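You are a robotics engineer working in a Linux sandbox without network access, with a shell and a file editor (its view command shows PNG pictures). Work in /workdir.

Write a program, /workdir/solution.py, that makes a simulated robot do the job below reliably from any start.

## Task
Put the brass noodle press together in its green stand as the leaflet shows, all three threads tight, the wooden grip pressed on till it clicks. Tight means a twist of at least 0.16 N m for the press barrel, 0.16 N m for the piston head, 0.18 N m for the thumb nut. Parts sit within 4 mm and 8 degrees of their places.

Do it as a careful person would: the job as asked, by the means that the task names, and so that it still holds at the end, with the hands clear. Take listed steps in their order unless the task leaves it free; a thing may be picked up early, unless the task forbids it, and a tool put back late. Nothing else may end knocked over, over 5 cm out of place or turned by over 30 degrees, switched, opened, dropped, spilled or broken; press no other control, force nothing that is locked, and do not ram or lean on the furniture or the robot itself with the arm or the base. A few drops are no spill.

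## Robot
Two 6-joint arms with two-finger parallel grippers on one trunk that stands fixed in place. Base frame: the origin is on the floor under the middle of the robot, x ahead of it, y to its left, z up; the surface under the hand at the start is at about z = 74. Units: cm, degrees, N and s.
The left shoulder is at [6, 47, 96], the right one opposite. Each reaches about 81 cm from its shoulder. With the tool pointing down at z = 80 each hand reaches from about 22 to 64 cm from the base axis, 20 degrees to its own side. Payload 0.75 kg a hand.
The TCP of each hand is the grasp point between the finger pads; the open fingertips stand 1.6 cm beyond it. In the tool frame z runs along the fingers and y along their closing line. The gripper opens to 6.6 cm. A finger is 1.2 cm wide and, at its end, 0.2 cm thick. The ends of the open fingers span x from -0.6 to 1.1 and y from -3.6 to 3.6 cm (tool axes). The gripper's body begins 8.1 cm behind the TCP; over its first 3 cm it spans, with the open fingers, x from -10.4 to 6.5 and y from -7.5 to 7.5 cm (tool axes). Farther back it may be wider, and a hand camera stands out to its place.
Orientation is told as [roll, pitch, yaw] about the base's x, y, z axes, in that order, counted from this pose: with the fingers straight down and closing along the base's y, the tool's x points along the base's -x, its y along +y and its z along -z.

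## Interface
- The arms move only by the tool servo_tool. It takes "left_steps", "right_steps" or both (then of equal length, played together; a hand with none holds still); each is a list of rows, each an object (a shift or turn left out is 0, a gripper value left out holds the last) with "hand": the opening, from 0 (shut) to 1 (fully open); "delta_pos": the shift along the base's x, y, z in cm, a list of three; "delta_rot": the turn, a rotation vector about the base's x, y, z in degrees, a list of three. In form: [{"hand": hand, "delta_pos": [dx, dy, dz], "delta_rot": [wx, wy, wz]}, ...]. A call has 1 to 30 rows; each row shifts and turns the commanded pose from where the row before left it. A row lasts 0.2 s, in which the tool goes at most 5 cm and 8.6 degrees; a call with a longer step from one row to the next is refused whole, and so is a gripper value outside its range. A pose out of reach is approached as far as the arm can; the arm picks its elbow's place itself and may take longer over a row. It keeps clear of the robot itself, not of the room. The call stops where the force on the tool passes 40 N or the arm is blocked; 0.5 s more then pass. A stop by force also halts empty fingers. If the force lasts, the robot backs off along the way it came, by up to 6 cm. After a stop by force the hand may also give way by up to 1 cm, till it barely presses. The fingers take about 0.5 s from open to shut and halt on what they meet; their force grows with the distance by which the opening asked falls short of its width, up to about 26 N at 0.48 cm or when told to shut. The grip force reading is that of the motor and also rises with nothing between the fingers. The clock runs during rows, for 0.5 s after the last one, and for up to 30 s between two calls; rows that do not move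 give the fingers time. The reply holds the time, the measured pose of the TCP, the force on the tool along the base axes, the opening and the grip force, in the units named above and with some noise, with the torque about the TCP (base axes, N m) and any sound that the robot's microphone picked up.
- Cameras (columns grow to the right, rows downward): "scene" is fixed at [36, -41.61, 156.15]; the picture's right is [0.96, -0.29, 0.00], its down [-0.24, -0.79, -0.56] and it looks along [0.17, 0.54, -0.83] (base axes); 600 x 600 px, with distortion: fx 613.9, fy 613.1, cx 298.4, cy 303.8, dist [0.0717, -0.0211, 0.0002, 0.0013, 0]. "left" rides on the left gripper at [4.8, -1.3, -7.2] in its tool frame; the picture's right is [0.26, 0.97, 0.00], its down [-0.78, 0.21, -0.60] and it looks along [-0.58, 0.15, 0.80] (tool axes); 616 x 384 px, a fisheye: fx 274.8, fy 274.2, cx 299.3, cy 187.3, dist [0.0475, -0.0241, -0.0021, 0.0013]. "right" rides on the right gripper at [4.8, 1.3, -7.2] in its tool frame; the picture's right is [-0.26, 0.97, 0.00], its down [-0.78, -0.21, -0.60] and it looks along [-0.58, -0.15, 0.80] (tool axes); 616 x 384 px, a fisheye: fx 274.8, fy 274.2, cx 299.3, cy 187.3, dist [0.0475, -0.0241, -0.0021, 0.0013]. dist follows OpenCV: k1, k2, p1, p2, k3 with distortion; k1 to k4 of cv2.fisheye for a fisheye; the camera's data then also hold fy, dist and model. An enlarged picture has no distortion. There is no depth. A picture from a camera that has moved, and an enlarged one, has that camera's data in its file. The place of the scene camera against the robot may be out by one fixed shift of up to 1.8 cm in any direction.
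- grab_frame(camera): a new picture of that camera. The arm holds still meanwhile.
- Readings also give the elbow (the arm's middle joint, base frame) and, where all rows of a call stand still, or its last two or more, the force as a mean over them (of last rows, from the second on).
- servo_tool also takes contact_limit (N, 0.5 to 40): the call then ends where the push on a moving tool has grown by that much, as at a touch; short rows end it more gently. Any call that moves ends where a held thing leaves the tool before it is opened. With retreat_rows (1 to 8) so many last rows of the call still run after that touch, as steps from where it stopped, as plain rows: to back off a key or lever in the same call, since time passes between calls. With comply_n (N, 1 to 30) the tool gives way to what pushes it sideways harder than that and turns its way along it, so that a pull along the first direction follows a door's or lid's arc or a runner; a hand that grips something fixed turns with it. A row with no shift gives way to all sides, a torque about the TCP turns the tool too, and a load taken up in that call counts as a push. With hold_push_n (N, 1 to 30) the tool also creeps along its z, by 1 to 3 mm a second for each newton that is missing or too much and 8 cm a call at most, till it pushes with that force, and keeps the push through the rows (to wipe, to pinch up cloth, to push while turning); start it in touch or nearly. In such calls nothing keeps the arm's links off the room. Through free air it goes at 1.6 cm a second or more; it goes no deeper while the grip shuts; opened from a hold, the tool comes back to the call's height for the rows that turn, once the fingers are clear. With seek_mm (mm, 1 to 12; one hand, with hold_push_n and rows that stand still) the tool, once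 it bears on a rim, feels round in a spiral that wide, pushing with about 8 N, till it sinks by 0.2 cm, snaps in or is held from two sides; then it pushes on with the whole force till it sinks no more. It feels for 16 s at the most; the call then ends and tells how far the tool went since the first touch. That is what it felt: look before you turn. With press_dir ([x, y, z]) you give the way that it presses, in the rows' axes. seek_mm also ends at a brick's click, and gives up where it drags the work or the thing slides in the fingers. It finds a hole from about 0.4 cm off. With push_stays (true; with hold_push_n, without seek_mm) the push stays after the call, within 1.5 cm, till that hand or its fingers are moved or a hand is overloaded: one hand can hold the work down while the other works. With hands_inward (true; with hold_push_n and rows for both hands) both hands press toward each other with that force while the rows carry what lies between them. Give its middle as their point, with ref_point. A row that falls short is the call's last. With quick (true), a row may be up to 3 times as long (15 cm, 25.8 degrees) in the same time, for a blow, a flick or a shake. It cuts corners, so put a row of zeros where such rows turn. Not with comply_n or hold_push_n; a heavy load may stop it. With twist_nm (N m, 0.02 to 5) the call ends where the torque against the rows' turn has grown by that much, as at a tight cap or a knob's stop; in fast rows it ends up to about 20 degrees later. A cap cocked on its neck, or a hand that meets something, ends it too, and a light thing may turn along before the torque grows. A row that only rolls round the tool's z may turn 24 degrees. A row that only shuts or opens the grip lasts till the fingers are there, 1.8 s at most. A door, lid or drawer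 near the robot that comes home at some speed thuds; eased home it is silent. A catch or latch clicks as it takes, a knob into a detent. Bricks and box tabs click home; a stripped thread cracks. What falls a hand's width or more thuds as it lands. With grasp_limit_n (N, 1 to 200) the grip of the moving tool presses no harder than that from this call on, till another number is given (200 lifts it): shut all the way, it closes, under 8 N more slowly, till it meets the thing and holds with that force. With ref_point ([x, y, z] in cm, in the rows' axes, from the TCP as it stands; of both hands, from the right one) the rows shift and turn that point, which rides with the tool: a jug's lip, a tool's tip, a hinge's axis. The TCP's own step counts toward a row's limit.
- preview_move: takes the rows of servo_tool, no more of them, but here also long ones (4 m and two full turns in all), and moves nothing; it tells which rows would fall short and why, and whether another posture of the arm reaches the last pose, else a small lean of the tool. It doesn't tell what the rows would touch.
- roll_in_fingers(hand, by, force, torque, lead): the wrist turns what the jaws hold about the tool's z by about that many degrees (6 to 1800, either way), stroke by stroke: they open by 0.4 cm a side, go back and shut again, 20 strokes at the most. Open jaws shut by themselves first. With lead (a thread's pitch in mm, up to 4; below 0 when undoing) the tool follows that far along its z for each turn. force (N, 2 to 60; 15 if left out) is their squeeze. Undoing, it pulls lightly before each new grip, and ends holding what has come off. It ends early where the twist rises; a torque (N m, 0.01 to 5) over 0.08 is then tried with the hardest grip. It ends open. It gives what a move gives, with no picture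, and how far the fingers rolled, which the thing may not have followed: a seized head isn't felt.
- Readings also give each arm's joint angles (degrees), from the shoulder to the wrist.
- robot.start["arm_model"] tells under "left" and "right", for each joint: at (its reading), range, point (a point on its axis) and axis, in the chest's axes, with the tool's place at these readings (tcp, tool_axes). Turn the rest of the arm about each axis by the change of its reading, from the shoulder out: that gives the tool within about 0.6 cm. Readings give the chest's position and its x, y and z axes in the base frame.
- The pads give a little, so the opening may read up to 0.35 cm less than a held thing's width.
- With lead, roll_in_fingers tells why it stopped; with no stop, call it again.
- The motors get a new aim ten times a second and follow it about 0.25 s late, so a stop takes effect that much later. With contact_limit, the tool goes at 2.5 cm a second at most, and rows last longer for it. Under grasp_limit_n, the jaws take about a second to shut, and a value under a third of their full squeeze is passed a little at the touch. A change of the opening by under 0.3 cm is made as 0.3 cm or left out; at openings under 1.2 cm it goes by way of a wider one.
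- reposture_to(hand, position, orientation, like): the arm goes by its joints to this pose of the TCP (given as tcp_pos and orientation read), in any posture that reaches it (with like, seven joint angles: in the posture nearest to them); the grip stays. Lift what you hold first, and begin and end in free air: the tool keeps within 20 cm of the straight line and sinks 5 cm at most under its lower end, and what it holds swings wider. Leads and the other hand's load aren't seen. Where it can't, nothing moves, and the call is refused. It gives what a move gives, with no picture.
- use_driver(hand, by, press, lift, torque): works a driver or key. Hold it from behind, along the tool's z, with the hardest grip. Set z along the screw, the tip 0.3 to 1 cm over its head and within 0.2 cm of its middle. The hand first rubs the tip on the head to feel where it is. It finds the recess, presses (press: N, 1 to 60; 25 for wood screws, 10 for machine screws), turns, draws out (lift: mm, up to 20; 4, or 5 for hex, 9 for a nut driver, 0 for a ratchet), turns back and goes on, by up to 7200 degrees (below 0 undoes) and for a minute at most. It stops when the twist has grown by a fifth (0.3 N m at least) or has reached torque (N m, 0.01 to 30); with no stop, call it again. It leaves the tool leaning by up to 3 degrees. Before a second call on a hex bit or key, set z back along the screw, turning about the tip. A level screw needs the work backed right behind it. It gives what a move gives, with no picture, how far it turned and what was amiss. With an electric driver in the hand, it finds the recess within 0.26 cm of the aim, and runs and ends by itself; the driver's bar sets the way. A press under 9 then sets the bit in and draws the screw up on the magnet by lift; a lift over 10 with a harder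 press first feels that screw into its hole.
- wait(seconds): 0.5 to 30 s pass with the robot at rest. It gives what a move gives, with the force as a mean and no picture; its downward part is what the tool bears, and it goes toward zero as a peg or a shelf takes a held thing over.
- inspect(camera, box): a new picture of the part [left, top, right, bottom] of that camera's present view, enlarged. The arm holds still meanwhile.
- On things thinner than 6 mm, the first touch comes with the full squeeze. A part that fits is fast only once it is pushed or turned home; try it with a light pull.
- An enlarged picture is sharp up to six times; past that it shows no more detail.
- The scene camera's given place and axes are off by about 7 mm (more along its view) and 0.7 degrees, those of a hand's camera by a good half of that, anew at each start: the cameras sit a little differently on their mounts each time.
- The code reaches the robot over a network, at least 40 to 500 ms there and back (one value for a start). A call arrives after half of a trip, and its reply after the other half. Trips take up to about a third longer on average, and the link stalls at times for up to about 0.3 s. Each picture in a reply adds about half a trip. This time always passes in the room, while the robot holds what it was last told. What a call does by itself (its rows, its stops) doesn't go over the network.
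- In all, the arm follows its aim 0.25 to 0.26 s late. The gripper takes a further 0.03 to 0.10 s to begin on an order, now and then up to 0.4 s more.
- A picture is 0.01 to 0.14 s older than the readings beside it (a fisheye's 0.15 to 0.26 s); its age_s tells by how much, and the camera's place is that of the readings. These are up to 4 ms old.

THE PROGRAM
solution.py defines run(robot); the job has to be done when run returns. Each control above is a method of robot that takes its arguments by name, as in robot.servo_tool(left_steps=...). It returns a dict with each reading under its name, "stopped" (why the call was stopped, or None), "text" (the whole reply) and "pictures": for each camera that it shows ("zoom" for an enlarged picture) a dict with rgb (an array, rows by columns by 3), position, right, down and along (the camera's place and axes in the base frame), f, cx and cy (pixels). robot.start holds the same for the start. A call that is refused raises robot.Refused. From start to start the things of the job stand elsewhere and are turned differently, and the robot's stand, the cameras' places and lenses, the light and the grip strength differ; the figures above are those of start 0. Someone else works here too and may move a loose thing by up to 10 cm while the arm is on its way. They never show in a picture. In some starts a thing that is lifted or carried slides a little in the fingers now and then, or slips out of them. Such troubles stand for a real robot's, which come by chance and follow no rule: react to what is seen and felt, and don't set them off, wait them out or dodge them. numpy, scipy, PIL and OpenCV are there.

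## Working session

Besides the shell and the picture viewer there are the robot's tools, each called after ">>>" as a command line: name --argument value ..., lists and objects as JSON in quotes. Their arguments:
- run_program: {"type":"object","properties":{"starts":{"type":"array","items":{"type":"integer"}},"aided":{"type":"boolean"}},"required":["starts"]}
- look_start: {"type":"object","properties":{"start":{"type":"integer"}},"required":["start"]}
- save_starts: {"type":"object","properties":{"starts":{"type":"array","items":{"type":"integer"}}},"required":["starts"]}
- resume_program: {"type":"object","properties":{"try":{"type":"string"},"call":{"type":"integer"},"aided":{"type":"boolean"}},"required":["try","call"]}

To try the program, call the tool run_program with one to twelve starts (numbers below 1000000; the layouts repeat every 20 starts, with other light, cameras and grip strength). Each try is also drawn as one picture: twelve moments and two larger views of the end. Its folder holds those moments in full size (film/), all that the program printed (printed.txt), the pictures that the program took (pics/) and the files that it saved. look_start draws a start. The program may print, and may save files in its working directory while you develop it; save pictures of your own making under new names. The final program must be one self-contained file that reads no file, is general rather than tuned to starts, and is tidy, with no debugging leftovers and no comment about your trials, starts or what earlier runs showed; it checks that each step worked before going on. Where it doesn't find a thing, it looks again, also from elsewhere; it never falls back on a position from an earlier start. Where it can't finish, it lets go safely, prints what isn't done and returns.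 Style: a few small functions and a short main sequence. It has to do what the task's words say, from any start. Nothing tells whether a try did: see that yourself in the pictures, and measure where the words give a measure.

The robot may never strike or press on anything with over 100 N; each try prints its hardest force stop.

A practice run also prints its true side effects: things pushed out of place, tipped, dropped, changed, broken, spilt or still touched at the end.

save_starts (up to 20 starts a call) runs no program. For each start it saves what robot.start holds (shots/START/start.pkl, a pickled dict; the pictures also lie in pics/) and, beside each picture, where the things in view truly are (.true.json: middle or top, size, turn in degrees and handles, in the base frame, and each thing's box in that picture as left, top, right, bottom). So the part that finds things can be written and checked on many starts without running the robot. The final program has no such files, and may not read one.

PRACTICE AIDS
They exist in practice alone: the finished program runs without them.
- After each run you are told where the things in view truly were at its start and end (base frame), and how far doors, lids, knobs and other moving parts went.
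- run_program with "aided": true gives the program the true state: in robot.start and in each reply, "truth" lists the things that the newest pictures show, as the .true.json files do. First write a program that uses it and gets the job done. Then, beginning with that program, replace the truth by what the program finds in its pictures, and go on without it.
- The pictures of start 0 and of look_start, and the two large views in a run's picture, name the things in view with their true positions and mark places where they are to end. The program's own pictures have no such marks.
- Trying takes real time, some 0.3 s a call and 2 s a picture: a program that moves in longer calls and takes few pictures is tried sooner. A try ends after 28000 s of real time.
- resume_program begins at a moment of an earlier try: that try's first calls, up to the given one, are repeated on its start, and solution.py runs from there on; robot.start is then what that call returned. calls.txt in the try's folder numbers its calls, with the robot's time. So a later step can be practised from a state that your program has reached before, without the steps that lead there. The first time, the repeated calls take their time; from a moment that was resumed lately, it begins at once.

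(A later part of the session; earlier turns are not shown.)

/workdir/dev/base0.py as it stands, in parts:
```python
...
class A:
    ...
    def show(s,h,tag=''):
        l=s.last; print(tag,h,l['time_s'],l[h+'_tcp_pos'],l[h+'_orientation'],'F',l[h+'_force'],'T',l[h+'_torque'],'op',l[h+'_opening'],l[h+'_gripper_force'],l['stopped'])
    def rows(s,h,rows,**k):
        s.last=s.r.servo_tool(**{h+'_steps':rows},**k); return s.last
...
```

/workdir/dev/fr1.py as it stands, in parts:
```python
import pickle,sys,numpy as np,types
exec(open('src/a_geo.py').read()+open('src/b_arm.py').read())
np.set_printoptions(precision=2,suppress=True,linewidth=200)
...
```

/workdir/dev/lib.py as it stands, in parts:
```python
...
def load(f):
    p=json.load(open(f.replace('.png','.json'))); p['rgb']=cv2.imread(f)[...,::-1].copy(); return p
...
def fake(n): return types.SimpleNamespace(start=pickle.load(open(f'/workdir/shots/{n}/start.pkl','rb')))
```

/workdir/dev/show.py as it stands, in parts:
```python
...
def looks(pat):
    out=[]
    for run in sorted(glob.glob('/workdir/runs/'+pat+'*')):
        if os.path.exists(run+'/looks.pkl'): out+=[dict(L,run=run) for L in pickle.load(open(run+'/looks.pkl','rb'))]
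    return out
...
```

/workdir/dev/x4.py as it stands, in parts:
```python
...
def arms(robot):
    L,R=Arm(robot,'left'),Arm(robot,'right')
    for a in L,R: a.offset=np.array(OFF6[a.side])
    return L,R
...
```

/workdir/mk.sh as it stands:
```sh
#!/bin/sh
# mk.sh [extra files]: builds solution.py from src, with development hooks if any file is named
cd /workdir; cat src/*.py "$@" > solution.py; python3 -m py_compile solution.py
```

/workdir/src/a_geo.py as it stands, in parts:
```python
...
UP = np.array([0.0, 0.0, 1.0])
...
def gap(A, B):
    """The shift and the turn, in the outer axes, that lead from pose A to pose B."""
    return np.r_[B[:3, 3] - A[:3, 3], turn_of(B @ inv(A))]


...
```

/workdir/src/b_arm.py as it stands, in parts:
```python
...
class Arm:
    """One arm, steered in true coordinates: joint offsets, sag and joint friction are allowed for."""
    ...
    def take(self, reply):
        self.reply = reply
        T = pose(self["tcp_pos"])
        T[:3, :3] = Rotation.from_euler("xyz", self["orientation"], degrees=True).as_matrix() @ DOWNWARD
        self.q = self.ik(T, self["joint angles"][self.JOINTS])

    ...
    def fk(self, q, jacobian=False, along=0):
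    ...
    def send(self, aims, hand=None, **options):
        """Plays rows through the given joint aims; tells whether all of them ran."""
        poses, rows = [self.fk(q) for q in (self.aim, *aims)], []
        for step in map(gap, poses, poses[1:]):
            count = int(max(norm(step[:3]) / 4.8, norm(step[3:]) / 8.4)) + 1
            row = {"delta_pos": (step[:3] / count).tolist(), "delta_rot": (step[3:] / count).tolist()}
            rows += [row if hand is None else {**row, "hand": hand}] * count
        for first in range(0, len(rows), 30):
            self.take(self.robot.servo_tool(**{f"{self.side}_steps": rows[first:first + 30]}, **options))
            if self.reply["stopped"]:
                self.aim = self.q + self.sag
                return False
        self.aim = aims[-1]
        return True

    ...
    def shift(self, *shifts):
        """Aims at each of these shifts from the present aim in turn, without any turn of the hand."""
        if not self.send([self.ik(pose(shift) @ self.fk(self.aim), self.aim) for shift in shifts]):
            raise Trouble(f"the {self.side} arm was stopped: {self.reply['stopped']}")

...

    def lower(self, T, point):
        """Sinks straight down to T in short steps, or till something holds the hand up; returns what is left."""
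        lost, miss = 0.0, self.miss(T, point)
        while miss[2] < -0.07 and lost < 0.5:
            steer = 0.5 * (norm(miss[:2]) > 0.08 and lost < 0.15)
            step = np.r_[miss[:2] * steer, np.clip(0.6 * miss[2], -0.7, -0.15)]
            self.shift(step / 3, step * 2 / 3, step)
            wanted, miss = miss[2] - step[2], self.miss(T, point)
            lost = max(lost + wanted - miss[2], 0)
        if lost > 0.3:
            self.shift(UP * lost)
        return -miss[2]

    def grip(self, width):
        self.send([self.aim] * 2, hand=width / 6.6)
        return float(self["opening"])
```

View /tmp/m.png

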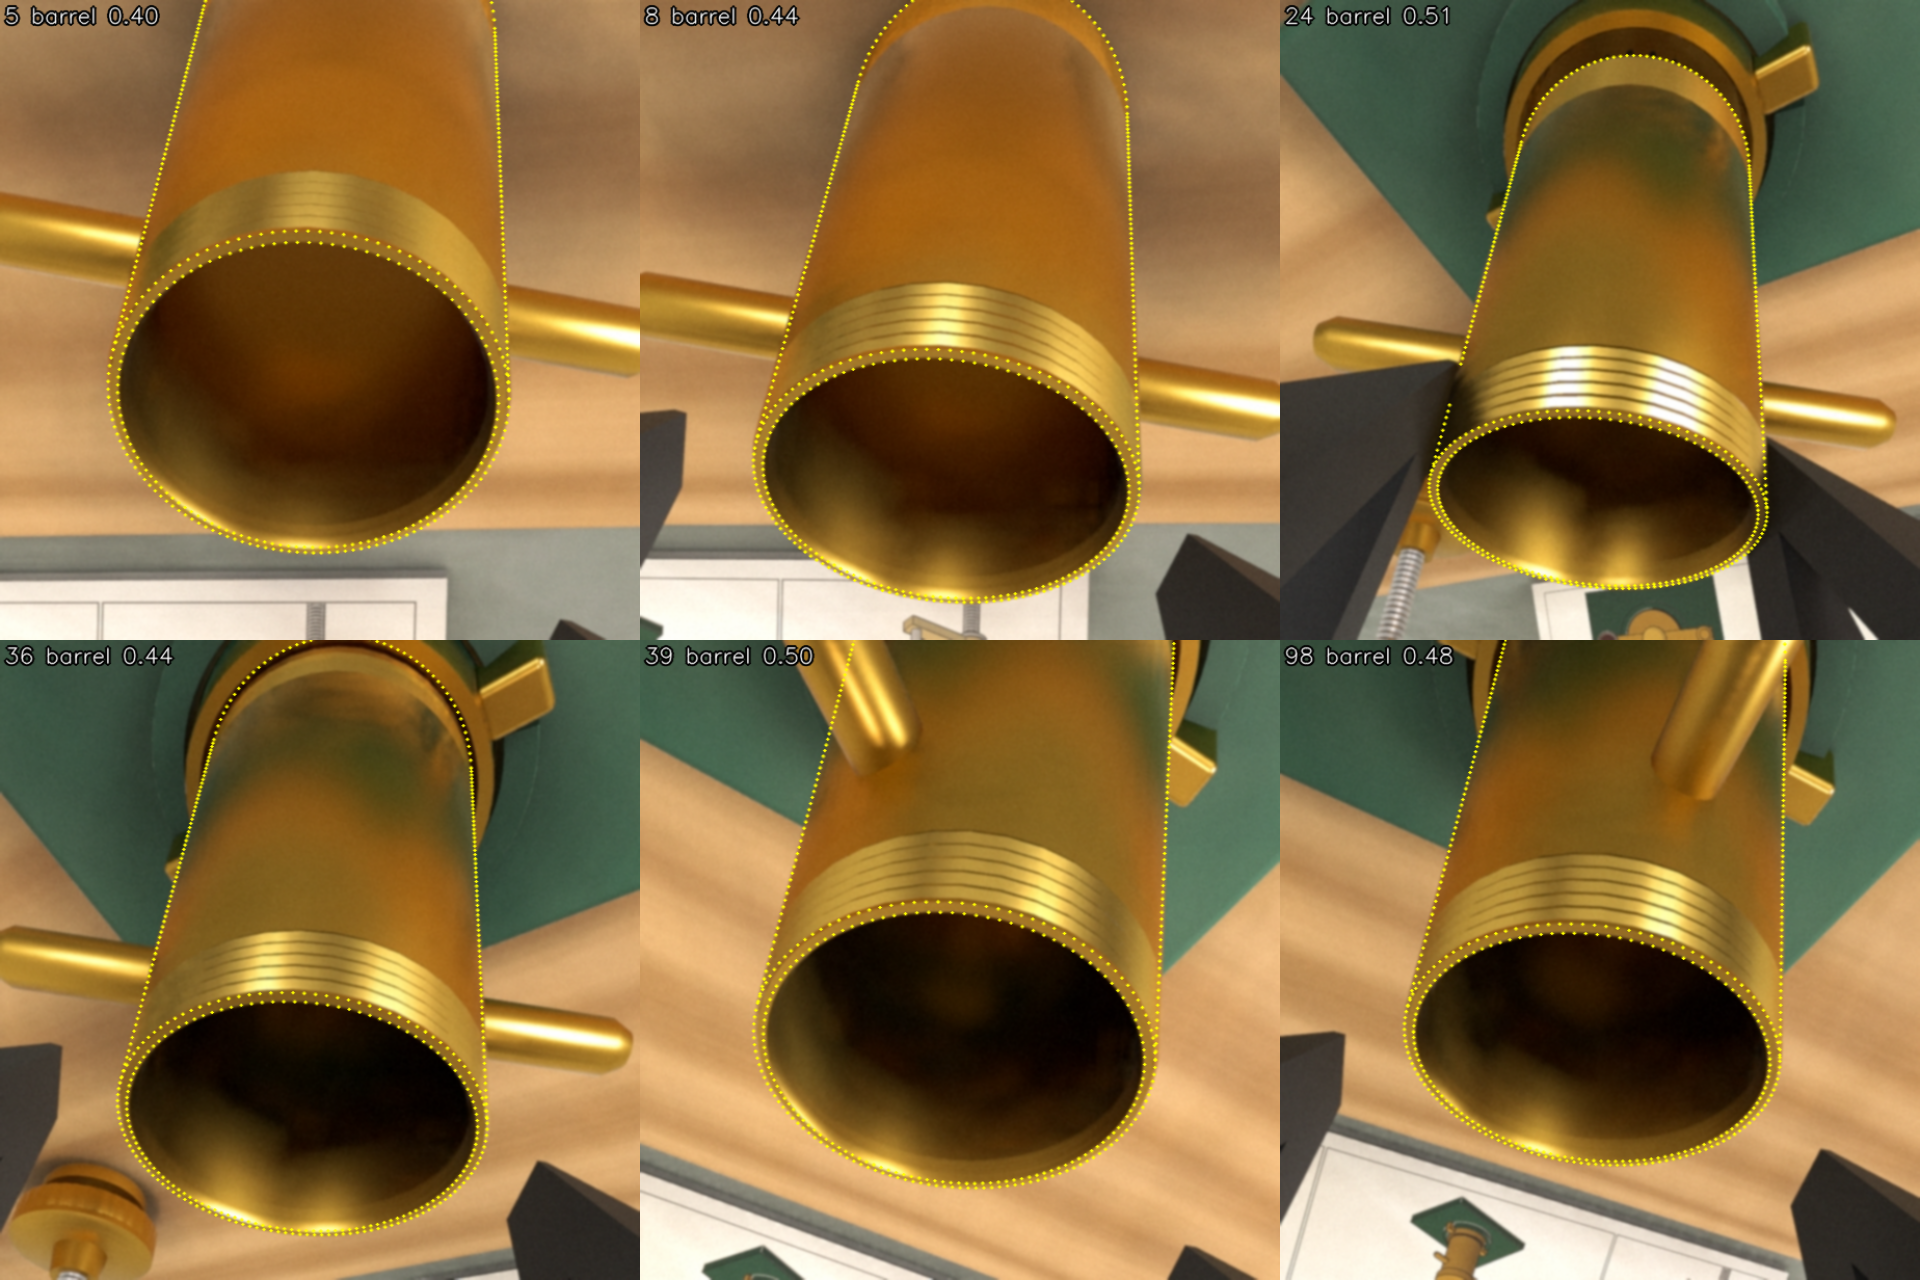

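```bash
cd /workdir; cat > dev/t7.py <<'E'
exec(open('/workdir/dev/show.py').read().split("if __name__")[0])
run=glob.glob('/workdir/runs/'+sys.argv[1]+'*')[0]
log=pickle.load(open(run+'/log.pkl','rb')); r=fake(int(run.split('_start')[1])); arms={s:Arm(r,s) for s in('left','right')}
for L in looks(sys.argv[1]):
    c=L['call']
    if log[c-1][0]=='servo_tool' and L['cam']!='scene':
        a=arms[L['cam']]; a.take(log[c-1][2]); rows=log[c-1][1].get(L['cam']+'_steps')
        print(c,L['name'],'age',L['pic']['age_s'],'since reply',gap(a.fk(a.q),a.fk(L['q'])),'last row',np.array(rows[-1]['delta_pos']) if rows else None,'err',L['err'][:3])
E
python3 dev/t7.py 032; sed -n 140,150p runs/032_start11/calls.txt
```

```text
2 barrel age 0.241 since reply [-0.01  0.04 -0.02  0.06  0.07  0.06] last row [0. 0. 0.] err [ 0.07 -0.    0.02]
5 barrel age 0.236 since reply [ 0.03  0.05 -0.07 -0.    0.07  0.02] last row [-0.    0.   -1.94] err [ 0.11  0.03 -0.28]
8 barrel age 0.221 since reply [-0.03  0.04 -0.05  0.02  0.01  0.03] last row [-0.   0.  -0.2] err [0.05 0.05 0.08]
16 barrel age 0.235 since reply [ 0.02  0.07 -0.06  0.02  0.02  0.04] last row [-0.01  0.01 -2.14] err [0.   0.05 0.25]
24 barrel age 0.236 since reply [-0.01  0.09 -0.07  0.05  0.07  0.  ] last row [ 0.01 -0.01 -0.21] err [-0.    0.08  0.09]
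33 barrel age 0.221 since reply [ 0.03  0.11 -0.05  0.04  0.   -0.03] last row [-0.    0.    0.64] err [0.03 0.02 0.16]
36 barrel age 0.228 since reply [ 0.02  0.07 -0.07  0.05  0.14  0.05] last row [-0.03  0.03  1.25] err [-0.03 -0.    0.25]
39 barrel age 0.233 since reply [ 0.02 -0.05 -0.14 -0.01  0.03 -0.01] last row [-0.07  0.12 -2.82] err [ 0.04 -0.04 -0.25]
98 barrel age 0.238 since reply [-0.01 -0.03  0.01 -0.05 -0.01  0.02] last row [-0.07  0.03  1.49] err [ 0.05 -0.01  0.42]
140 224.7 s inspect
141 228.6 s servo_tool
142 228.7 s inspect
143 232.1 s servo_tool
144 233.9 s servo_tool
145 234.0 s inspect
146 235.1 s servo_tool
147 237.7 s servo_tool
148 237.8 s inspect
149 240.6 s servo_tool
150 241.8 s servo_tool
```

```bash
cd /workdir; python3 - <<'E'
p='src/b_arm.py'; s=open(p).read()
s=s.replace('''        """Plays rows through the given joint aims; tells whether all of them ran."""
        poses, rows = [self.fk(q) for q in (self.aim, *aims)], []''','''        """Plays rows through the given joint aims and lets the arm come to rest; tells whether all of them ran."""
        poses, rows = [self.fk(q) for q in (self.aim, *aims, aims[-1], aims[-1])], []''')
s=s.replace("self.send([self.aim] * 2, hand","self.send([self.aim], hand")
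old=s[s.index("    def lower(self"):s.index("    def grip(self")]
new='''    def lower(self, T, point):
        """Sinks straight down to T in short steps, or till something holds the hand up; returns what is left."""
        lost, start = 0.0, self.miss(T, point)
        miss = start
        while miss[2] < -0.07 and lost < 0.5 + 1.5 * (miss[2] - start[2] < 0.3):
            steer = 0.5 * (norm(miss[:2]) > 0.08 and lost < 0.15)
            step = np.r_[miss[:2] * steer, np.clip(0.6 * miss[2], -0.7, -0.15)]
            self.shift(step / 2, step)
            before, miss = miss[2], self.miss(T, point)
            lost = 0 if miss[2] - before > -0.6 * step[2] else lost + before - step[2] - miss[2]
        if lost > 0.3:
            self.shift(UP * lost)
        return -miss[2]

'''
s=s.replace(old,new); open(p,'w').write(s)
E
./mk.sh dev/wrap.py
```

```text
(no output)
```

>>> run_program --starts '[11,12,13]' --aided true

```text
start 11: the program ran to its end; ended at 308 s after 153 calls; force stops 0; side effects: none; picture: runs/033_start11/film.png
truly, at the start (base frame, cm): lugged ring middle [48.1, 20.0, 75.6], turned -80.0 degrees; noodle disc middle [48.1, 31.0, 76.0], turned -90.0 degrees; press crank middle [47.1, -13.2, 76.7], turned -78.0 degrees; steel washer middle [47.1, -24.0, 75.8], turned -90.0 degrees; press barrel middle [61.1, 24.0, 79.1], turned -105.0 degrees; piston head middle [62.1, -13.0, 81.3], turned -90.0 degrees; thumb nut middle [55.1, -24.0, 75.8], turned -90.0 degrees; crank grip middle [63.1, -24.0, 77.1], turned -90.0 degrees; press stand middle [51.1, 4.0, 75.9], turned -90.0 degrees; press board middle [57.1, 4.0, 74.9], turned -90.0 degrees
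truly, at the end (base frame, cm): lugged ring middle [51.1, 4.1, 77.0], turned -90.0 degrees; noodle disc middle [51.2, 4.1, 76.7], turned -32.0 degrees; press crank middle [47.1, -13.2, 76.7], turned -78.0 degrees; steel washer middle [47.1, -24.0, 75.8], turned -90.0 degrees; press barrel middle [67.0, 17.6, 79.1], turned -111.0 degrees; piston head middle [62.1, -13.0, 81.3], turned -90.0 degrees; thumb nut middle [55.1, -24.0, 75.8], turned -90.0 degrees; crank grip middle [63.1, -24.0, 77.1], turned -90.0 degrees; yellow napkin middle [52.6, 56.5, 75.6], its own corners [[56.6, 60.0, 74.1], [61.0, 49.7, 75.0], [53.2, 43.6, 74.1], [39.3, 67.3, 74.1]], 34% lying open
the barrel is no longer under the hand; trying again
the left arm cannot reach [65. 19. 91.]; trying again
the left arm cannot reach [65. 19. 91.]; trying again
the left arm cannot reach [64. 19. 91.]; trying again
the barrel could not be put in its place. Not done: barrel, head, crank, washer, nut, grip
calls 154 real 417

start 12: the program ran to its end; ended at 794 s after 308 calls; force stops 0; side effects: none; picture: runs/033_start12/film.png
truly, at the start (base frame, cm): lugged ring middle [48.1, 20.0, 75.6], turned -80.0 degrees; noodle disc middle [48.1, 31.0, 76.0], turned -90.0 degrees; press crank middle [47.1, -13.2, 76.7], turned -78.0 degrees; steel washer middle [47.1, -24.0, 75.8], turned -90.0 degrees; press barrel middle [61.1, 24.0, 79.1], turned -105.0 degrees; piston head middle [62.1, -13.0, 81.3], turned -90.0 degrees; thumb nut middle [55.1, -24.0, 75.8], turned -90.0 degrees; crank grip middle [63.1, -24.0, 77.1], turned -90.0 degrees; press stand middle [51.1, 4.0, 75.9], turned -90.0 degrees; press board middle [57.1, 4.0, 74.9], turned -90.0 degrees
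truly, at the end (base frame, cm): lugged ring middle [51.1, 4.0, 77.0], turned -92.0 degrees; noodle disc middle [51.1, 4.1, 76.7], turned 173.0 degrees; press crank middle [47.1, -13.2, 76.7], turned -78.0 degrees; steel washer middle [47.1, -24.0, 75.8], turned -90.0 degrees; press barrel middle [51.1, 4.0, 81.0], turned -171.0 degrees; piston head middle [51.1, 4.0, 89.8], turned -70.0 degrees; crank grip middle [63.1, -24.0, 77.1], turned -90.0 degrees; press stand middle [51.1, 4.0, 75.9], turned -90.0 degrees; press board middle [57.1, 4.0, 74.9], turned -90.0 degrees; noodle press leaflet middle [84.6, 5.4, 87.3], turned -90.0 degrees; yellow napkin middle [52.6, 56.5, 75.6], its own corners [[56.7, 60.0, 74.1], [61.0, 49.7, 75.0], [53.3, 43.6, 74.1], [39.4, 67.2, 74.1]], 34% lying open
the left arm was stopped: stopped in row 6 (left hand): the held thing left the tool; the commanded pose is now the measured one; trying again
the left arm was stopped: stopped in row 5 (left hand): the held thing left the tool; the commanded pose is now the measured one; trying again
the right arm cannot reach [ 51.   4. 100.]. Not done: head, crank, washer, nut, grip
calls 309 real 1014

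start 13: the program ran to its end; ended at 554 s after 252 calls; force stops 0; side effects: none; picture: runs/033_start13/film.png
truly, at the start (base frame, cm): lugged ring middle [48.1, 20.0, 75.6], turned -80.0 degrees; noodle disc middle [48.1, 31.0, 76.0], turned -90.0 degrees; press crank middle [47.1, -13.2, 76.7], turned -78.0 degrees; steel washer middle [47.1, -24.0, 75.8], turned -90.0 degrees; press barrel middle [61.1, 24.0, 79.1], turned -105.0 degrees; piston head middle [62.1, -13.0, 81.3], turned -90.0 degrees; thumb nut middle [55.1, -24.0, 75.8], turned -90.0 degrees; crank grip middle [63.1, -24.0, 77.1], turned -90.0 degrees; press stand middle [51.1, 4.0, 75.9], turned -90.0 degrees; press board middle [57.1, 4.0, 74.9], turned -90.0 degrees
truly, at the end (base frame, cm): lugged ring middle [51.2, 4.0, 77.0], turned -89.0 degrees; noodle disc middle [51.1, 3.9, 76.7], turned -55.0 degrees; press crank middle [47.1, -13.2, 76.7], turned -78.0 degrees; steel washer middle [47.1, -24.0, 75.8], turned -90.0 degrees; press barrel middle [51.2, 4.0, 81.0], turned -174.0 degrees; piston head middle [51.2, 4.0, 89.8], turned -61.0 degrees; thumb nut middle [55.1, -24.0, 75.8], turned -90.0 degrees; crank grip middle [63.1, -24.0, 77.1], turned -90.0 degrees; press stand middle [51.1, 4.0, 75.9], turned -90.0 degrees; press board middle [57.1, 4.0, 74.9], turned -90.0 degrees; noodle press leaflet middle [84.6, 5.4, 87.3], turned -90.0 degrees; yellow napkin middle [52.6, 56.5, 75.6], its own corners [[56.6, 60.0, 74.1], [61.0, 49.7, 75.0], [53.2, 43.6, 74.1], [39.3, 67.3, 74.1]], 34% lying open
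the right arm cannot reach [ 52.   3. 100.]. Not done: head, crank, washer, nut, grip
calls 253 real 792
```

```bash
cd /workdir; cat runs/033_start11/notes.txt | cut -c1-190 | sed -n '1,19p;75,200p'
```

```text
calibrate [''] call 4 t=None
  look 6 left stand  True m=0.56 moved [-2.15 -0.04 -2.8   2.33  3.17 -2.6 ] sd [0.03 0.03 0.06] ERR [-1.67  1.94 -1.63 -3.03  3.71  0.  ]
  look 8 left stand  True m=0.53 moved [ 0.69 -0.21  0.34  0.06  0.23  0.11] sd [0.02 0.02 0.03] ERR [ 1.67  1.48  1.6  -0.82  0.23  0.  ]
  look 10 left stand  True m=0.59 moved [-0.06 -0.2   0.05  0.   -0.13 -0.14] sd [0.   0.01 0.02] ERR [ 1.51  0.46 -0.31 -0.06  0.13  0.  ]
  look 12 left stand  True m=0.56 moved [ 0.01 -0.02  0.01  0.07 -0.05 -0.17] sd [0.01 0.03 0.02] ERR [ 1.75  0.42 -0.31 -0.03  0.09  0.  ]
  look 14 left stand  True m=0.54 moved [ 0.04  0.16 -0.09  0.23 -0.03  0.06] sd [0.05 0.05 0.05] ERR [ 1.79  0.55 -0.31  0.23  0.23  0.  ]
  look 16 left stand  True m=0.56 moved [ 0.06 -0.13  0.11 -0.03 -0.11  0.04] sd [0.02 0.   0.01] ERR [ 1.92  0.28 -0.18  0.06  0.12  0.  ]
  look 18 left stand  True m=0.55 moved [ 0.01 -0.02 -0.03  0.13  0.1   0.09] sd [0.01 0.   0.02] ERR [ 1.92  0.35 -0.3   0.1   0.16  0.  ]
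  look 21 right stand  True m=0.69 moved [-1.02 -0.56  0.07 -1.58 -1.71 -0.51] sd [0.03 0.02 0.06] ERR [ 0.84 -0.18 -0.12 -0.49  2.33  0.  ]
  look 23 right stand  True m=0.65 moved [ 0.07 -0.14 -0.02 -0.12  0.19 -0.03] sd [0.02 0.02 0.03] ERR [ 1.37 -0.44 -0.27 -0.8   0.23  0.  ]
  look 25 right stand  True m=0.63 moved [-0.2  -0.09 -0.   -0.75  0.28  0.25] sd [0.02 0.   0.01] ERR [ 0.93 -0.55 -0.23 -0.78  0.8   0.  ]
  look 27 right stand  True m=0.65 moved [ 0.02 -0.04  0.1  -0.1   0.22  0.08] sd [0.02 0.01 0.01] ERR [ 1.08 -0.59 -0.12 -1.02  0.24  0.  ]
  look 29 right stand  True m=0.63 moved [-0.    0.06  0.23 -0.04 -0.02 -0.03] sd [0.06 0.05 0.05] ERR [ 1.06 -0.49  0.01 -1.06  0.04  0.  ]
  look 31 right stand  True m=0.61 moved [ 0.    0.01  0.01  0.06 -0.05  0.07] sd [0.01 0.03 0.02] ERR [ 0.93 -0.68 -0.19 -1.16  0.08  0.  ]
  look 33 right stand  True m=0.63 moved [-0.03 -0.    0.01  0.05 -0.   -0.  ] sd [0.01 0.02 0.02] ERR [ 0.9  -0.69 -0.19 -1.22  0.05  0.  ]
   left off [ 1.21  0.58 -0.99 -1.2  -3.33  3.09] mount [-0.09 -0.12 -0.04 -0.02 -0.15 -0.08]
   right off [-1.93 -0.32  0.32  2.59 -0.07 -0.9 ] mount [ 0.45 -0.19  0.24  0.18 -0.12 -0.02]
   stand [ 0.93 -0.69 -0.19  0.    0.   -1.22]
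survey ['', ''] call 33 t=None
    lower left calls 108-112 miss [-0.14  0.03 -0.35] F [ 5.8 -6.2  3.2]
  look 113 left disc held True m=0.66 moved [ 0.01  0.07 -0.08 -0.05 -0.02 -0.02] sd [0.01 0.02 0.02] ERR [0.01 0.1  0.07 0.   1.05 1.  ]
   seated True
    grip left calls 114-114 6.3 -> 6.31
  look 116 left disc  True m=0.60 moved [ 0.13 -0.02 -0.01  0.19  0.16  0.  ] sd [0.01 0.02 0.02] ERR [-0.    0.02 -0.    0.    0.23  0.  ]
fit ['', 'barrel'] call 116 t=None
locate ['', 'barrel'] call 116 t=None
  look 118 left barrel  True m=0.45 moved [ 0.12  0.11  0.23 -0.02  0.68  0.  ] sd [0.01 0.01 0.02] ERR [-0.04  0.01  0.04  0.    0.28  0.  ]
pick ['', 'barrel'] call 118 t=None
plan ['', 'barrel'] call 118 t=None
   plan left heading -23 turn 70
    grip left calls 119-119 6.6 -> 6.6
  look 121 left barrel  False m=0.03 moved [ 0.01  0.11 -0.05 -0.01 -0.    0.  ] sd [0.03 0.02 0.02] ERR [-5.94  6.52 -0.    0.    0.29  0.  ]
pick TROUBLE the barrel is no longer under the hand call 121
let_go [''] call 121 t=None
    grip left calls 123-123 6.6 -> 6.6
    grip right calls 124-124 6.6 -> 6.6
locate ['', 'barrel'] call 124 t=249.3
  look 126 left barrel  False m=0.03 moved [ 0.11  0.63 -0.08 -0.02  0.07  0.  ] sd [0.03 0.02 0.04] ERR [-5.84  7.04 -0.04  0.    0.34  0.  ]
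survey ['', '', False] call 126 t=None
   found barrel (array([66.87, 17.55, 74.91]), 1)
  look 137 left barrel  True m=0.49 moved [ 0.13 -0.01  0.13 -0.02  0.51  0.  ] sd [0.01 0.01 0.02] ERR [ 0.01 -0.04  0.14  0.    0.29  0.  ]
pick ['', 'barrel'] call 137 t=None
plan ['', 'barrel'] call 137 t=None
   plan left heading -106 turn 155
    grip left calls 138-138 6.6 -> 6.6
pick TROUBLE the left arm cannot reach [65. 19. 91.] call 138
let_go [''] call 138 t=270.2
    grip left calls 140-140 6.6 -> 6.6
    grip right calls 141-141 6.6 -> 6.6
locate ['', 'barrel'] call 141 t=277.4
  look 143 left barrel  True m=0.48 moved [-0.02  0.01 -0.   -0.01  0.1  -0.  ] sd [0.01 0.01 0.02] ERR [ 0.01 -0.04  0.14  0.    0.37  0.  ]
pick ['', 'barrel'] call 143 t=None
plan ['', 'barrel'] call 143 t=None
   plan left heading -106 turn 155
    grip left calls 144-144 6.6 -> 6.6
pick TROUBLE the left arm cannot reach [65. 19. 91.] call 144
let_go [''] call 144 t=285.8
    grip left calls 146-146 6.6 -> 6.6
    grip right calls 147-147 6.6 -> 6.6
locate ['', 'barrel'] call 147 t=293.1
  look 149 left barrel  True m=0.49 moved [ 0.   -0.01  0.02 -0.01  0.01 -0.  ] sd [0.01 0.01 0.02] ERR [ 0.01 -0.04  0.15  0.    0.38  0.  ]
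pick ['', 'barrel'] call 149 t=None
plan ['', 'barrel'] call 149 t=None
   plan left heading -106 turn 155
    grip left calls 150-150 6.6 -> 6.6
pick TROUBLE the left arm cannot reach [64. 19. 91.] call 150
let_go [''] call 150 t=301.1
    grip left calls 152-152 6.6 -> 6.6
    grip right calls 153-153 6.6 -> 6.6
fit TROUBLE the barrel could not be put in its place call 153
```

```bash
cd /workdir; cat runs/033_start12/notes.txt | cut -c1-190 | grep -v 'grip left' | sed -n '16,300p'
```

```text
   left off [ 0.47  0.31 -0.33 -2.63  1.45  0.4 ] mount [-0.23  0.05 -0.03  0.11  0.02 -0.01]
   right off [ 0.27 -0.19 -0.07  0.56 -0.34  1.05] mount [ 0.38  0.18 -0.13 -0.28  0.34  0.03]
   stand [-0.17  0.42 -0.11  0.    0.    0.21]
survey ['', ''] call 33 t=None
   found ring (array([48.44, 19.65, 74.33]), 99)
   found disc (array([48.53, 30.77, 75.37]), 0)
   found barrel (array([61.5 , 23.63, 74.67]), 0)
   found head (array([ 61.97, -13.29,  74.85]), 0)
   found crank (array([ 46.81, -12.8 ,  75.21]), -79)
   found washer (array([ 46.98, -24.9 ,  74.9 ]), 0)
   found nut (array([ 54.88, -24.36,  74.68]), 0)
   found grip (array([ 63.14, -25.11,  74.24]), 0)
fit ['', 'ring'] call 42 t=None
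locate ['', 'ring'] call 42 t=None
  look 44 left ring  True m=0.43 moved [-0.38  0.34  0.55  0.23  0.21  1.05] sd [0.01 0.01 0.02] ERR [-0.04 -0.01 -0.02  0.08  0.25  0.  ]
pick ['', 'ring'] call 44 t=None
plan ['', 'ring'] call 44 t=None
   plan left heading -67 turn 180
  look 47 left ring  True m=0.48 moved [0.03 0.01 0.04 0.01 0.05 0.  ] sd [0.01 0.   0.01] ERR [-0.01 -0.    0.02  0.08  0.28  0.  ]
    settle left calls 48-50 miss [ 0.05 -0.1  -0.13] rot [-0.08 -0.28  0.59]
  look 51 left ring  True m=0.50 moved [ 0.02 -0.01 -0.01 -0.09 -0.05 -0.03] sd [0.01 0.   0.01] ERR [ 0.01 -0.01  0.    0.05  0.18  0.  ]
    settle left calls 52-51 miss [ 0.03 -0.05 -0.13] rot [-0.1  -0.26  0.49]
    lower left calls 52-55 miss [ 0.2  -0.16  0.11] F [-5.8  1.7  4.6]
place ['', 'ring', 180] call 56 t=148.4
   >> 57 servo_tool stopped in row 6 (left hand): the held thing left the tool; the commanded pose is now the measured one
place TROUBLE the left arm was stopped: stopped in row 6 (left hand): the held thing left the tool; the commanded pose is now the measured one call 57
let_go [''] call 57 t=151.3
    grip right calls 62-62 6.6 -> 6.6
locate ['', 'ring'] call 62 t=162.5
  look 64 left ring  False m=0.06 moved [-0.55  0.16 -0.27 -0.03 -0.01  0.53] sd [0.01 0.01 0.02] ERR [-0.53 -0.05 13.14 -0.73  0.13  0.  ]
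survey ['', '', False] call 64 t=None
   found ring (array([48.63, 19.64, 74.3 ]), 100)
  look 75 left ring  True m=0.44 moved [-0.38  0.37  0.58  0.23  0.21  1.07] sd [0.01 0.01 0.02] ERR [-0.05 -0.   -0.02 -0.07  0.23  0.  ]
pick ['', 'ring'] call 75 t=None
plan ['', 'ring'] call 75 t=None
   plan left heading -67 turn 180
  look 78 left ring  True m=0.48 moved [ 0.02 -0.02  0.03 -0.    0.04  0.01] sd [0.01 0.   0.01] ERR [-0.03 -0.02  0.01 -0.06  0.25  0.  ]
    settle left calls 79-81 miss [ 0.01 -0.01 -0.02] rot [ 0.07 -0.11  0.38]
  look 82 left ring  True m=0.49 moved [-0.   -0.01 -0.01 -0.05 -0.01 -0.03] sd [0.01 0.   0.01] ERR [-0.03 -0.03 -0.   -0.08  0.2   0.  ]
    settle left calls 83-82 miss [-0.02  0.06 -0.04] rot [-0.01 -0.16  0.34]
    lower left calls 83-87 miss [ 0.13 -0.01  0.04] F [-0.1 -0.5  3.5]
place ['', 'ring', 180] call 88 t=218.0
set_down ['', 'ring', 180] call 89 t=223.0
  look 90 left ring held True m=0.57 moved [-0.09  0.   -0.01 -0.17  0.45  0.08] sd [0.01 0.   0.01] ERR [ 0.   -0.    0.09 -0.13  1.31  1.  ]
  look 91 left stand  True m=0.61 moved [ 0.01 -0.01  0.01  0.14  0.17  0.04] sd [0.01 0.01 0.01] ERR [-0.  0.  0.  0.  0.  0.]
    settle left calls 92-97 miss [-0.06  0.02 -0.04] rot [0.23 0.67 0.4 ]
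  look 98 left ring held True m=0.57 moved [ 0.02 -0.11  0.02  0.11 -0.01  0.04] sd [0.01 0.   0.01] ERR [-0.04 -0.02  0.08 -0.36  0.89  1.  ]
  look 99 left stand  True m=0.61 moved [-0.02 -0.01 -0.01  0.01  0.04 -0.02] sd [0.01 0.01 0.01] ERR [0. 0. 0. 0. 0. 0.]
    settle left calls 100-101 miss [0.02 0.03 0.05] rot [0.23 0.7  0.48]
    lower left calls 102-104 miss [ 0.09 -0.04  0.06] F [ 1.6 -1.2  2.1]
  look 105 left ring held True m=0.62 moved [ 0.01 -0.07  0.04  0.04  0.01  0.02] sd [0.01 0.   0.01] ERR [ 0.   -0.02  0.08 -0.43  0.9   1.  ]
   seated True
  look 108 left ring  True m=0.63 moved [-0.07  0.03  0.04  0.13  0.05 -0.46] sd [0.01 0.   0.01] ERR [ 0.03  0.03  0.04 -0.46  0.16  0.  ]
fit ['', 'disc'] call 108 t=None
locate ['', 'disc'] call 108 t=None
  look 110 left disc  True m=0.70 moved [-0.48  0.2   0.49 -0.01 -0.06 -0.  ] sd [0.01 0.01 0.04] ERR [-0.03 -0.   -0.12  0.    0.35  0.  ]
pick ['', 'disc'] call 110 t=None
plan ['', 'disc'] call 110 t=None
   plan left heading 50 turn 355
  look 113 left disc  True m=0.60 moved [-0.04  0.04  0.02  0.04  0.06  0.  ] sd [0.01 0.01 0.02] ERR [-0.07  0.03 -0.1   0.    0.28  0.  ]
    settle left calls 114-116 miss [-0.03 -0.06 -0.16] rot [-0.03  0.04  0.18]
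  look 117 left disc  True m=0.63 moved [ 0.01 -0.01  0.    0.01  0.03 -0.  ] sd [0.01 0.01 0.01] ERR [-0.06  0.02 -0.1   0.    0.25  0.  ]
    settle left calls 118-117 miss [ 0.07 -0.07 -0.19] rot [0.01 0.03 0.12]
    lower left calls 118-121 miss [ 0.08 -0.17 -0.01] F [-3.7  2.3  3.6]
place ['', 'disc', 355] call 122 t=296.0
set_down ['', 'disc', 355] call 123 t=302.4
  look 124 left disc held True m=0.74 moved [ 0.04 -0.05 -0.03  0.71 -0.32  0.03] sd [0.01 0.02 0.02] ERR [-0.01 -0.01  0.13  0.    1.64  2.  ]
  look 125 left ring  True m=0.61 moved [-0.02 -0.02 -0.03  0.15  0.11  0.18] sd [0.01 0.01 0.01] ERR [ 0.01  0.01  0.01 -0.28  0.14  0.  ]
    settle left calls 126-128 miss [-0.03 -0.02 -0.11] rot [0.72 0.26 0.31]
  look 129 left disc held True m=0.75 moved [ 0.03 -0.03  0.    0.14  0.    0.04] sd [0.01 0.01 0.01] ERR [-0.04  0.    0.02  0.    0.87  1.  ]
  look 130 left ring  True m=0.62 moved [ 0.    0.02 -0.02  0.2   0.24  0.01] sd [0.01 0.01 0.01] ERR [ 0.02  0.02 -0.01 -0.27  0.39  0.  ]
    settle left calls 131-137 miss [-0.01 -0.09  0.13] rot [0.56 0.27 0.48]
    lower left calls 138-139 miss [ 0.03 -0.18 -0.01] F [-3.9  3.5  4.4]
  look 140 left disc held True m=0.81 moved [ 0.04 -0.03  0.   -0.02  0.    0.06] sd [0.01 0.02 0.02] ERR [ 0.02 -0.02  0.01  0.    0.59  0.  ]
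   seated True
  look 143 left disc  True m=0.59 moved [ 0.04  0.12 -0.01  0.14  0.11 -0.  ] sd [0.02 0.02 0.03] ERR [ 0.06  0.05 -0.02  0.    0.1   0.  ]
fit ['', 'barrel'] call 143 t=None
locate ['', 'barrel'] call 143 t=None
  look 145 left barrel  True m=0.55 moved [-0.47  0.37  0.2   0.03  0.75  0.  ] sd [0.01 0.01 0.02] ERR [-0.03  0.03 -0.04  0.    0.33  0.  ]
pick ['', 'barrel'] call 145 t=None
plan ['', 'barrel'] call 145 t=None
   plan left heading -32 turn 80
  look 148 left barrel  True m=0.51 moved [-0.04  0.04  0.09  0.04  0.26  0.  ] sd [0.01 0.01 0.01] ERR [-0.05  0.07  0.05  0.    0.59  0.  ]
    settle left calls 149-151 miss [ 0.01 -0.09 -0.05] rot [0.1  0.46 0.79]
  look 152 left barrel  True m=0.50 moved [-0.01 -0.02  0.   -0.02 -0.05 -0.  ] sd [0.01 0.01 0.01] ERR [-0.06  0.05  0.05  0.    0.54  0.  ]
    settle left calls 153-152 miss [ 0.01 -0.09 -0.09] rot [0.01 0.39 0.73]
    lower left calls 153-156 miss [ 0.03 -0.14  0.03] F [ 3.2 -1.   2.1]
place ['', 'barrel', 80] call 157 t=378.1
   >> 158 servo_tool stopped in row 5 (left hand): the held thing left the tool; the commanded pose is now the measured one
place TROUBLE the left arm was stopped: stopped in row 5 (left hand): the held thing left the tool; the commanded pose is now the measured one call 158
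let_go [''] call 158 t=380.5
    grip right calls 163-163 6.6 -> 6.6
locate ['', 'barrel'] call 163 t=392.6
  look 165 left barrel  False m=0.12 moved [-0.42  0.15 -0.5   0.08 -0.08 -0.  ] sd [0.01 0.01 0.02] ERR [-0.29  0.21  9.63  0.    0.65  0.  ]
survey ['', '', False] call 165 t=None
   found barrel (array([61.51, 23.79, 74.65]), 0)
  look 176 left barrel  True m=0.56 moved [-0.46  0.39  0.26 -0.06  0.79  0.  ] sd [0.01 0.01 0.01] ERR [-0.03  0.08  0.01  0.    0.32  0.  ]
pick ['', 'barrel'] call 176 t=None
plan ['', 'barrel'] call 176 t=None
   plan left heading -32 turn 80
  look 179 left barrel  True m=0.51 moved [-0.07  0.02  0.02  0.09  0.29 -0.  ] sd [0.01 0.01 0.01] ERR [-0.08  0.1   0.03  0.    0.61  0.  ]
    settle left calls 180-182 miss [-0.09  0.   -0.25] rot [0.22 0.87 0.29]
  look 183 left barrel  True m=0.49 moved [ 0.01 -0.01  0.02 -0.01 -0.01  0.  ] sd [0.01 0.01 0.01] ERR [-0.07  0.09  0.05  0.    0.6   0.  ]
    settle left calls 184-184 miss [0.09 0.01 0.1 ] rot [0.24 0.87 0.42]
    lower left calls 185-189 miss [0.08 0.01 0.08] F [ 2.5 -2.   3.9]
place ['', 'barrel', 80] call 190 t=447.4
set_down ['', 'barrel', 80] call 191 t=452.7
  look 192 left barrel held True m=0.55 moved [ 0.07 -0.02  0.02  0.15 -0.45  0.05] sd [0.01 0.01 0.01] ERR [ 0.04 -0.    0.19  0.    0.7   1.  ]
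  look 193 left ring  True m=0.63 moved [-0.02 -0.01  0.05 -0.07  0.03 -0.06] sd [0.01 0.01 0.02] ERR [-0.    0.02  0.04 -0.32  0.35  0.  ]
    settle left calls 194-196 miss [-0.01 -0.03  0.04] rot [-0.58  0.03 -0.01]
  look 197 left barrel held True m=0.55 moved [ 0.01 -0.03  0.03 -0.04 -0.    0.02] sd [0.01 0.01 0.01] ERR [-0.   -0.01  0.16  0.    0.46  1.  ]
  look 198 left ring  True m=0.70 moved [ 0.02  0.02  0.   -0.15  0.05  0.03] sd [0.01 0.01 0.02] ERR [ 0.02  0.04  0.04 -0.3   0.3   0.  ]
    settle left calls 199-198 miss [0.   0.   0.04] rot [-0.56  0.01 -0.04]
    lower left calls 199-204 miss [-0.06  0.03 -0.03] F [ 1.6 -2.4  2. ]
  look 205 left barrel held True m=0.53 moved [-0.07  0.01  0.09  0.17  0.52  0.04] sd [0.01 0.01 0.01] ERR [0.03 0.1  0.16 0.   0.27 0.  ]
   seated True
  look 208 left barrel  True m=0.53 moved [-0.03 -0.01  0.11  0.49  0.8   0.  ] sd [0.01 0.01 0.01] ERR [-0.07 -0.    0.15  0.    0.68  0.  ]
tighten ['', 'barrel'] call 208 t=None
plan_strokes ['', 'barrel'] call 208 t=None
   strokes left 30 [ 11.49 -98.51]
  look 211 left barrel  True m=0.53 moved [-0.04 -0.03 -0.05 -0.61  0.06  0.01] sd [0.01 0.01 0.01] ERR [-0.1   0.02  0.1   0.    0.7   0.  ]
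    swing 212 True to -106 [0.6  0.08 0.74] T [ 0.06 -0.1   0.13] F [-16.5   9.6   0.3]
    swing 213 True to 7 [0.3  0.48 0.92] T [-0.07  0.03 -0.15] F [-10.   14.5   0.7]
    swing 214 True to -10 [0.22 0.4  0.46] T [0.14 0.01 0.15] F [ 11.2 -14.4  -3.4]
    swing 215 True to 10 [0.08 0.1  0.31] T [-0.08  0.02 -0.15] F [-10.9  15.    0.7]
    swing 216 True to -10 [-0.02  0.28  0.33] T [0.09 0.08 0.15] F [ 11.7 -15.1  -2.8]
    swing 217 True to 11 [0.02 0.07 0.05] T [ 0.01  0.09 -0.06] F [-4.2  6.2  2. ]
    lower left calls 218-222 miss [0.14 0.07 0.14] F [ 3.9 -3.8  2.4]
    swing 224 True to -103 [-0.25 -0.07  0.02] T [-0.02 -0.37  0.25] F [-14.8   9.   -0.2]
    swing 226 True to 11 [0.11 0.15 0.1 ] T [-0.13  0.02 -0.12] F [-9.5 14.8  1.5]
    swing 228 True to -103 [-0.24 -0.12 -0.07] T [ 0.01 -0.41  0.18] F [-13.5   9.    0.3]
    swing 230 True to 12 [ 0.12 -0.02  0.01] T [-0.12  0.01 -0.1 ] F [-10.4  14.4   1.1]
    swing 232 True to -103 [-0.24 -0.09 -0.15] T [ 0.07 -0.31  0.16] F [-8.   5.1  0.5]
    swing 234 True to 11 [-0.05 -0.1  -0.02] T [ 0.    0.05 -0.07] F [-7.3 11.3  0.6]
    swing 236 True to -103 [-0.24  0.05 -0.2 ] T [-0.15 -0.56  0.24] F [-13.2   7.9   0.3]
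    swing 238 True to 11 [ 0.01 -0.02  0.08] T [-0.07 -0.01 -0.14] F [-11.   13.9   1.7]
    swing 240 True to -103 [-0.23  0.04 -0.13] T [-0.18 -0.51  0.25] F [-13.1   7.6   0.9]
    swing 242 True to 12 [ 0.01  0.02 -0.03] T [-0.06 -0.02 -0.16] F [-11.6  14.2   1. ]
    swing 244 True to -102 [-0.23  0.04 -0.19] T [-0.18 -0.51  0.23] F [-12.8   7.9   1.2]
    swing 246 True to 11 [ 0.07 -0.1   0.07] T [-0.06  0.02 -0.13] F [-10.4  14.6   2. ]
    swing 248 True to -103 [-0.27  0.07 -0.15] T [-0.17 -0.34  0.2 ] F [-14.4   9.3   1.5]
    swing 250 True to 11 [-0.11  0.02 -0.  ] T [-0.12 -0.01 -0.11] F [-10.3  14.7   1.1]
    swing 252 True to -103 [-0.22  0.12 -0.2 ] T [-0.18 -0.52  0.28] F [-13.3   8.   -0.2]
    swing 254 True to 11 [ 0.06 -0.05  0.02] T [-0.1   0.01 -0.09] F [-9.8 14.7  1.6]
    swing 256 True to -103 [-0.26  0.03 -0.14] T [-0.13 -0.49  0.16] F [-14.1   9.2   0.6]
    swing 258 True to 12 [0.02 0.03 0.04] T [-0.11  0.04 -0.13] F [-10.3  15.    1. ]
    swing 260 True to -103 [-0.25  0.06 -0.14] T [-0.22 -0.25  0.26] F [-8.   6.1  1.6]
    swing 262 True to 12 [-0.   -0.03  0.01] T [-0.09  0.03 -0.12] F [-11.2  13.4   1.2]
   >> 264 servo_tool stopped in row 4 (left hand): the torque grew by the amount asked; the commanded pose is now the measured one
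    swing 264 False to -2 [ 0.45  0.38 -0.19] T [-0.19 -0.1  -0.12] F [-9.4 11.5 -1.5]
    swing 266 True to 12 [ 0.13 -0.07  0.24] T [-0.13  0.04 -0.12] F [-9.7 13.6  1.8]
   >> 268 servo_tool stopped in row 4 (left hand): the torque grew by the amount asked; the commanded pose is now the measured one
    swing 268 False to -1 [0.62 0.4  0.04] T [-0.16 -0.2  -0.18] F [-9.7 12.3 -1.4]
  look 271 left barrel  True m=0.55 moved [ 0.04  0.04  0.05  0.02  0.05 -0.  ] sd [0.01 0.01 0.01] ERR [-0.05  0.06  0.15  0.    0.74  0.  ]
fit ['', 'head'] call 271 t=None
locate ['', 'head'] call 271 t=None
  look 274 right head  True m=0.65 moved [0.19 0.31 0.14 0.19 0.23 0.  ] sd [0.01 0.01 0.02] ERR [0.02 0.02 0.19 0.   0.35 0.  ]
pick ['', 'head'] call 274 t=None
plan ['', 'head'] call 274 t=None
   plan right heading 12 turn 110
    grip right calls 275-275 6.6 -> 6.6
  look 277 right head  True m=0.60 moved [ 0.09 -0.03 -0.01  0.05  0.05  0.  ] sd [0.01 0.01 0.01] ERR [ 0.12 -0.01  0.17  0.    0.32  0.  ]
    settle right calls 278-279 miss [ 0.01  0.07 -0.12] rot [ 0.66 -0.82  0.22]
  look 280 right head  True m=0.58 moved [-0.01 -0.01  0.01  0.01  0.05  0.  ] sd [0.01 0.01 0.01] ERR [ 0.11 -0.02  0.19  0.    0.29  0.  ]
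    settle right calls 281-280 miss [ 0.03  0.   -0.13] rot [ 0.7  -0.79  0.37]
    lower right calls 281-285 miss [-0.15  0.05 -0.04] F [-3.8 -4.5  5.4]
    grip right calls 286-286 0 -> 5.67
place ['', 'head', 110] call 286 t=745.6
set_down ['', 'head', 110] call 287 t=750.3
  look 288 right head held True m=0.55 moved [ 0.07 -0.01 -0.01  0.18 -0.22 -0.05] sd [0.01 0.01 0.  ] ERR [-0.07  0.02  0.17  0.    1.55  2.  ]
  look 289 right barrel  True m=0.53 moved [-0.01 -0.02 -0.04 -0.09  0.29  0.  ] sd [0.02 0.01 0.01] ERR [-0.04  0.04  0.11  0.    1.05  0.  ]
    settle right calls 290-293 miss [0.03 0.07 0.07] rot [-0.09  0.3   0.14]
  look 294 right head held True m=0.55 moved [-0.02  0.02 -0.   -0.05  0.03 -0.07] sd [0.01 0.01 0.  ] ERR [-0.03  0.03  0.04  0.    0.49  0.  ]
  look 295 right barrel  True m=0.55 moved [-0.   -0.   -0.02 -0.03  0.16  0.  ] sd [0.02 0.01 0.01] ERR [-0.04  0.05  0.09  0.    1.21  0.  ]
    settle right calls 296-297 miss [ 0.02  0.04 -0.11] rot [-0.1   0.29  0.23]
    lower right calls 298-303 miss [-0.03  0.09  0.06] F [-3.5 -5.5  1.5]
  look 304 right head held True m=0.52 moved [-0.03  0.03  0.01 -0.07  0.02 -0.11] sd [0.02 0.01 0.  ] ERR [-0.04  0.    0.05  0.    0.4   0.  ]
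   seated True
    grip right calls 305-305 6.6 -> 6.6
  look 307 right head  True m=0.66 moved [ 0.03 -0.02 -0.06  0.29 -0.24 -0.  ] sd [0.02 0.01 0.01] ERR [-0.01  0.02  0.03  0.    0.47  0.  ]
tighten ['', 'head'] call 307 t=None
plan_strokes ['', 'head'] call 307 t=None
   strokes right 46 [93.81  3.81]
    grip right calls 308-308 6.6 -> 6.6
tighten TROUBLE the right arm cannot reach [ 51.   4. 100.] call 308
```

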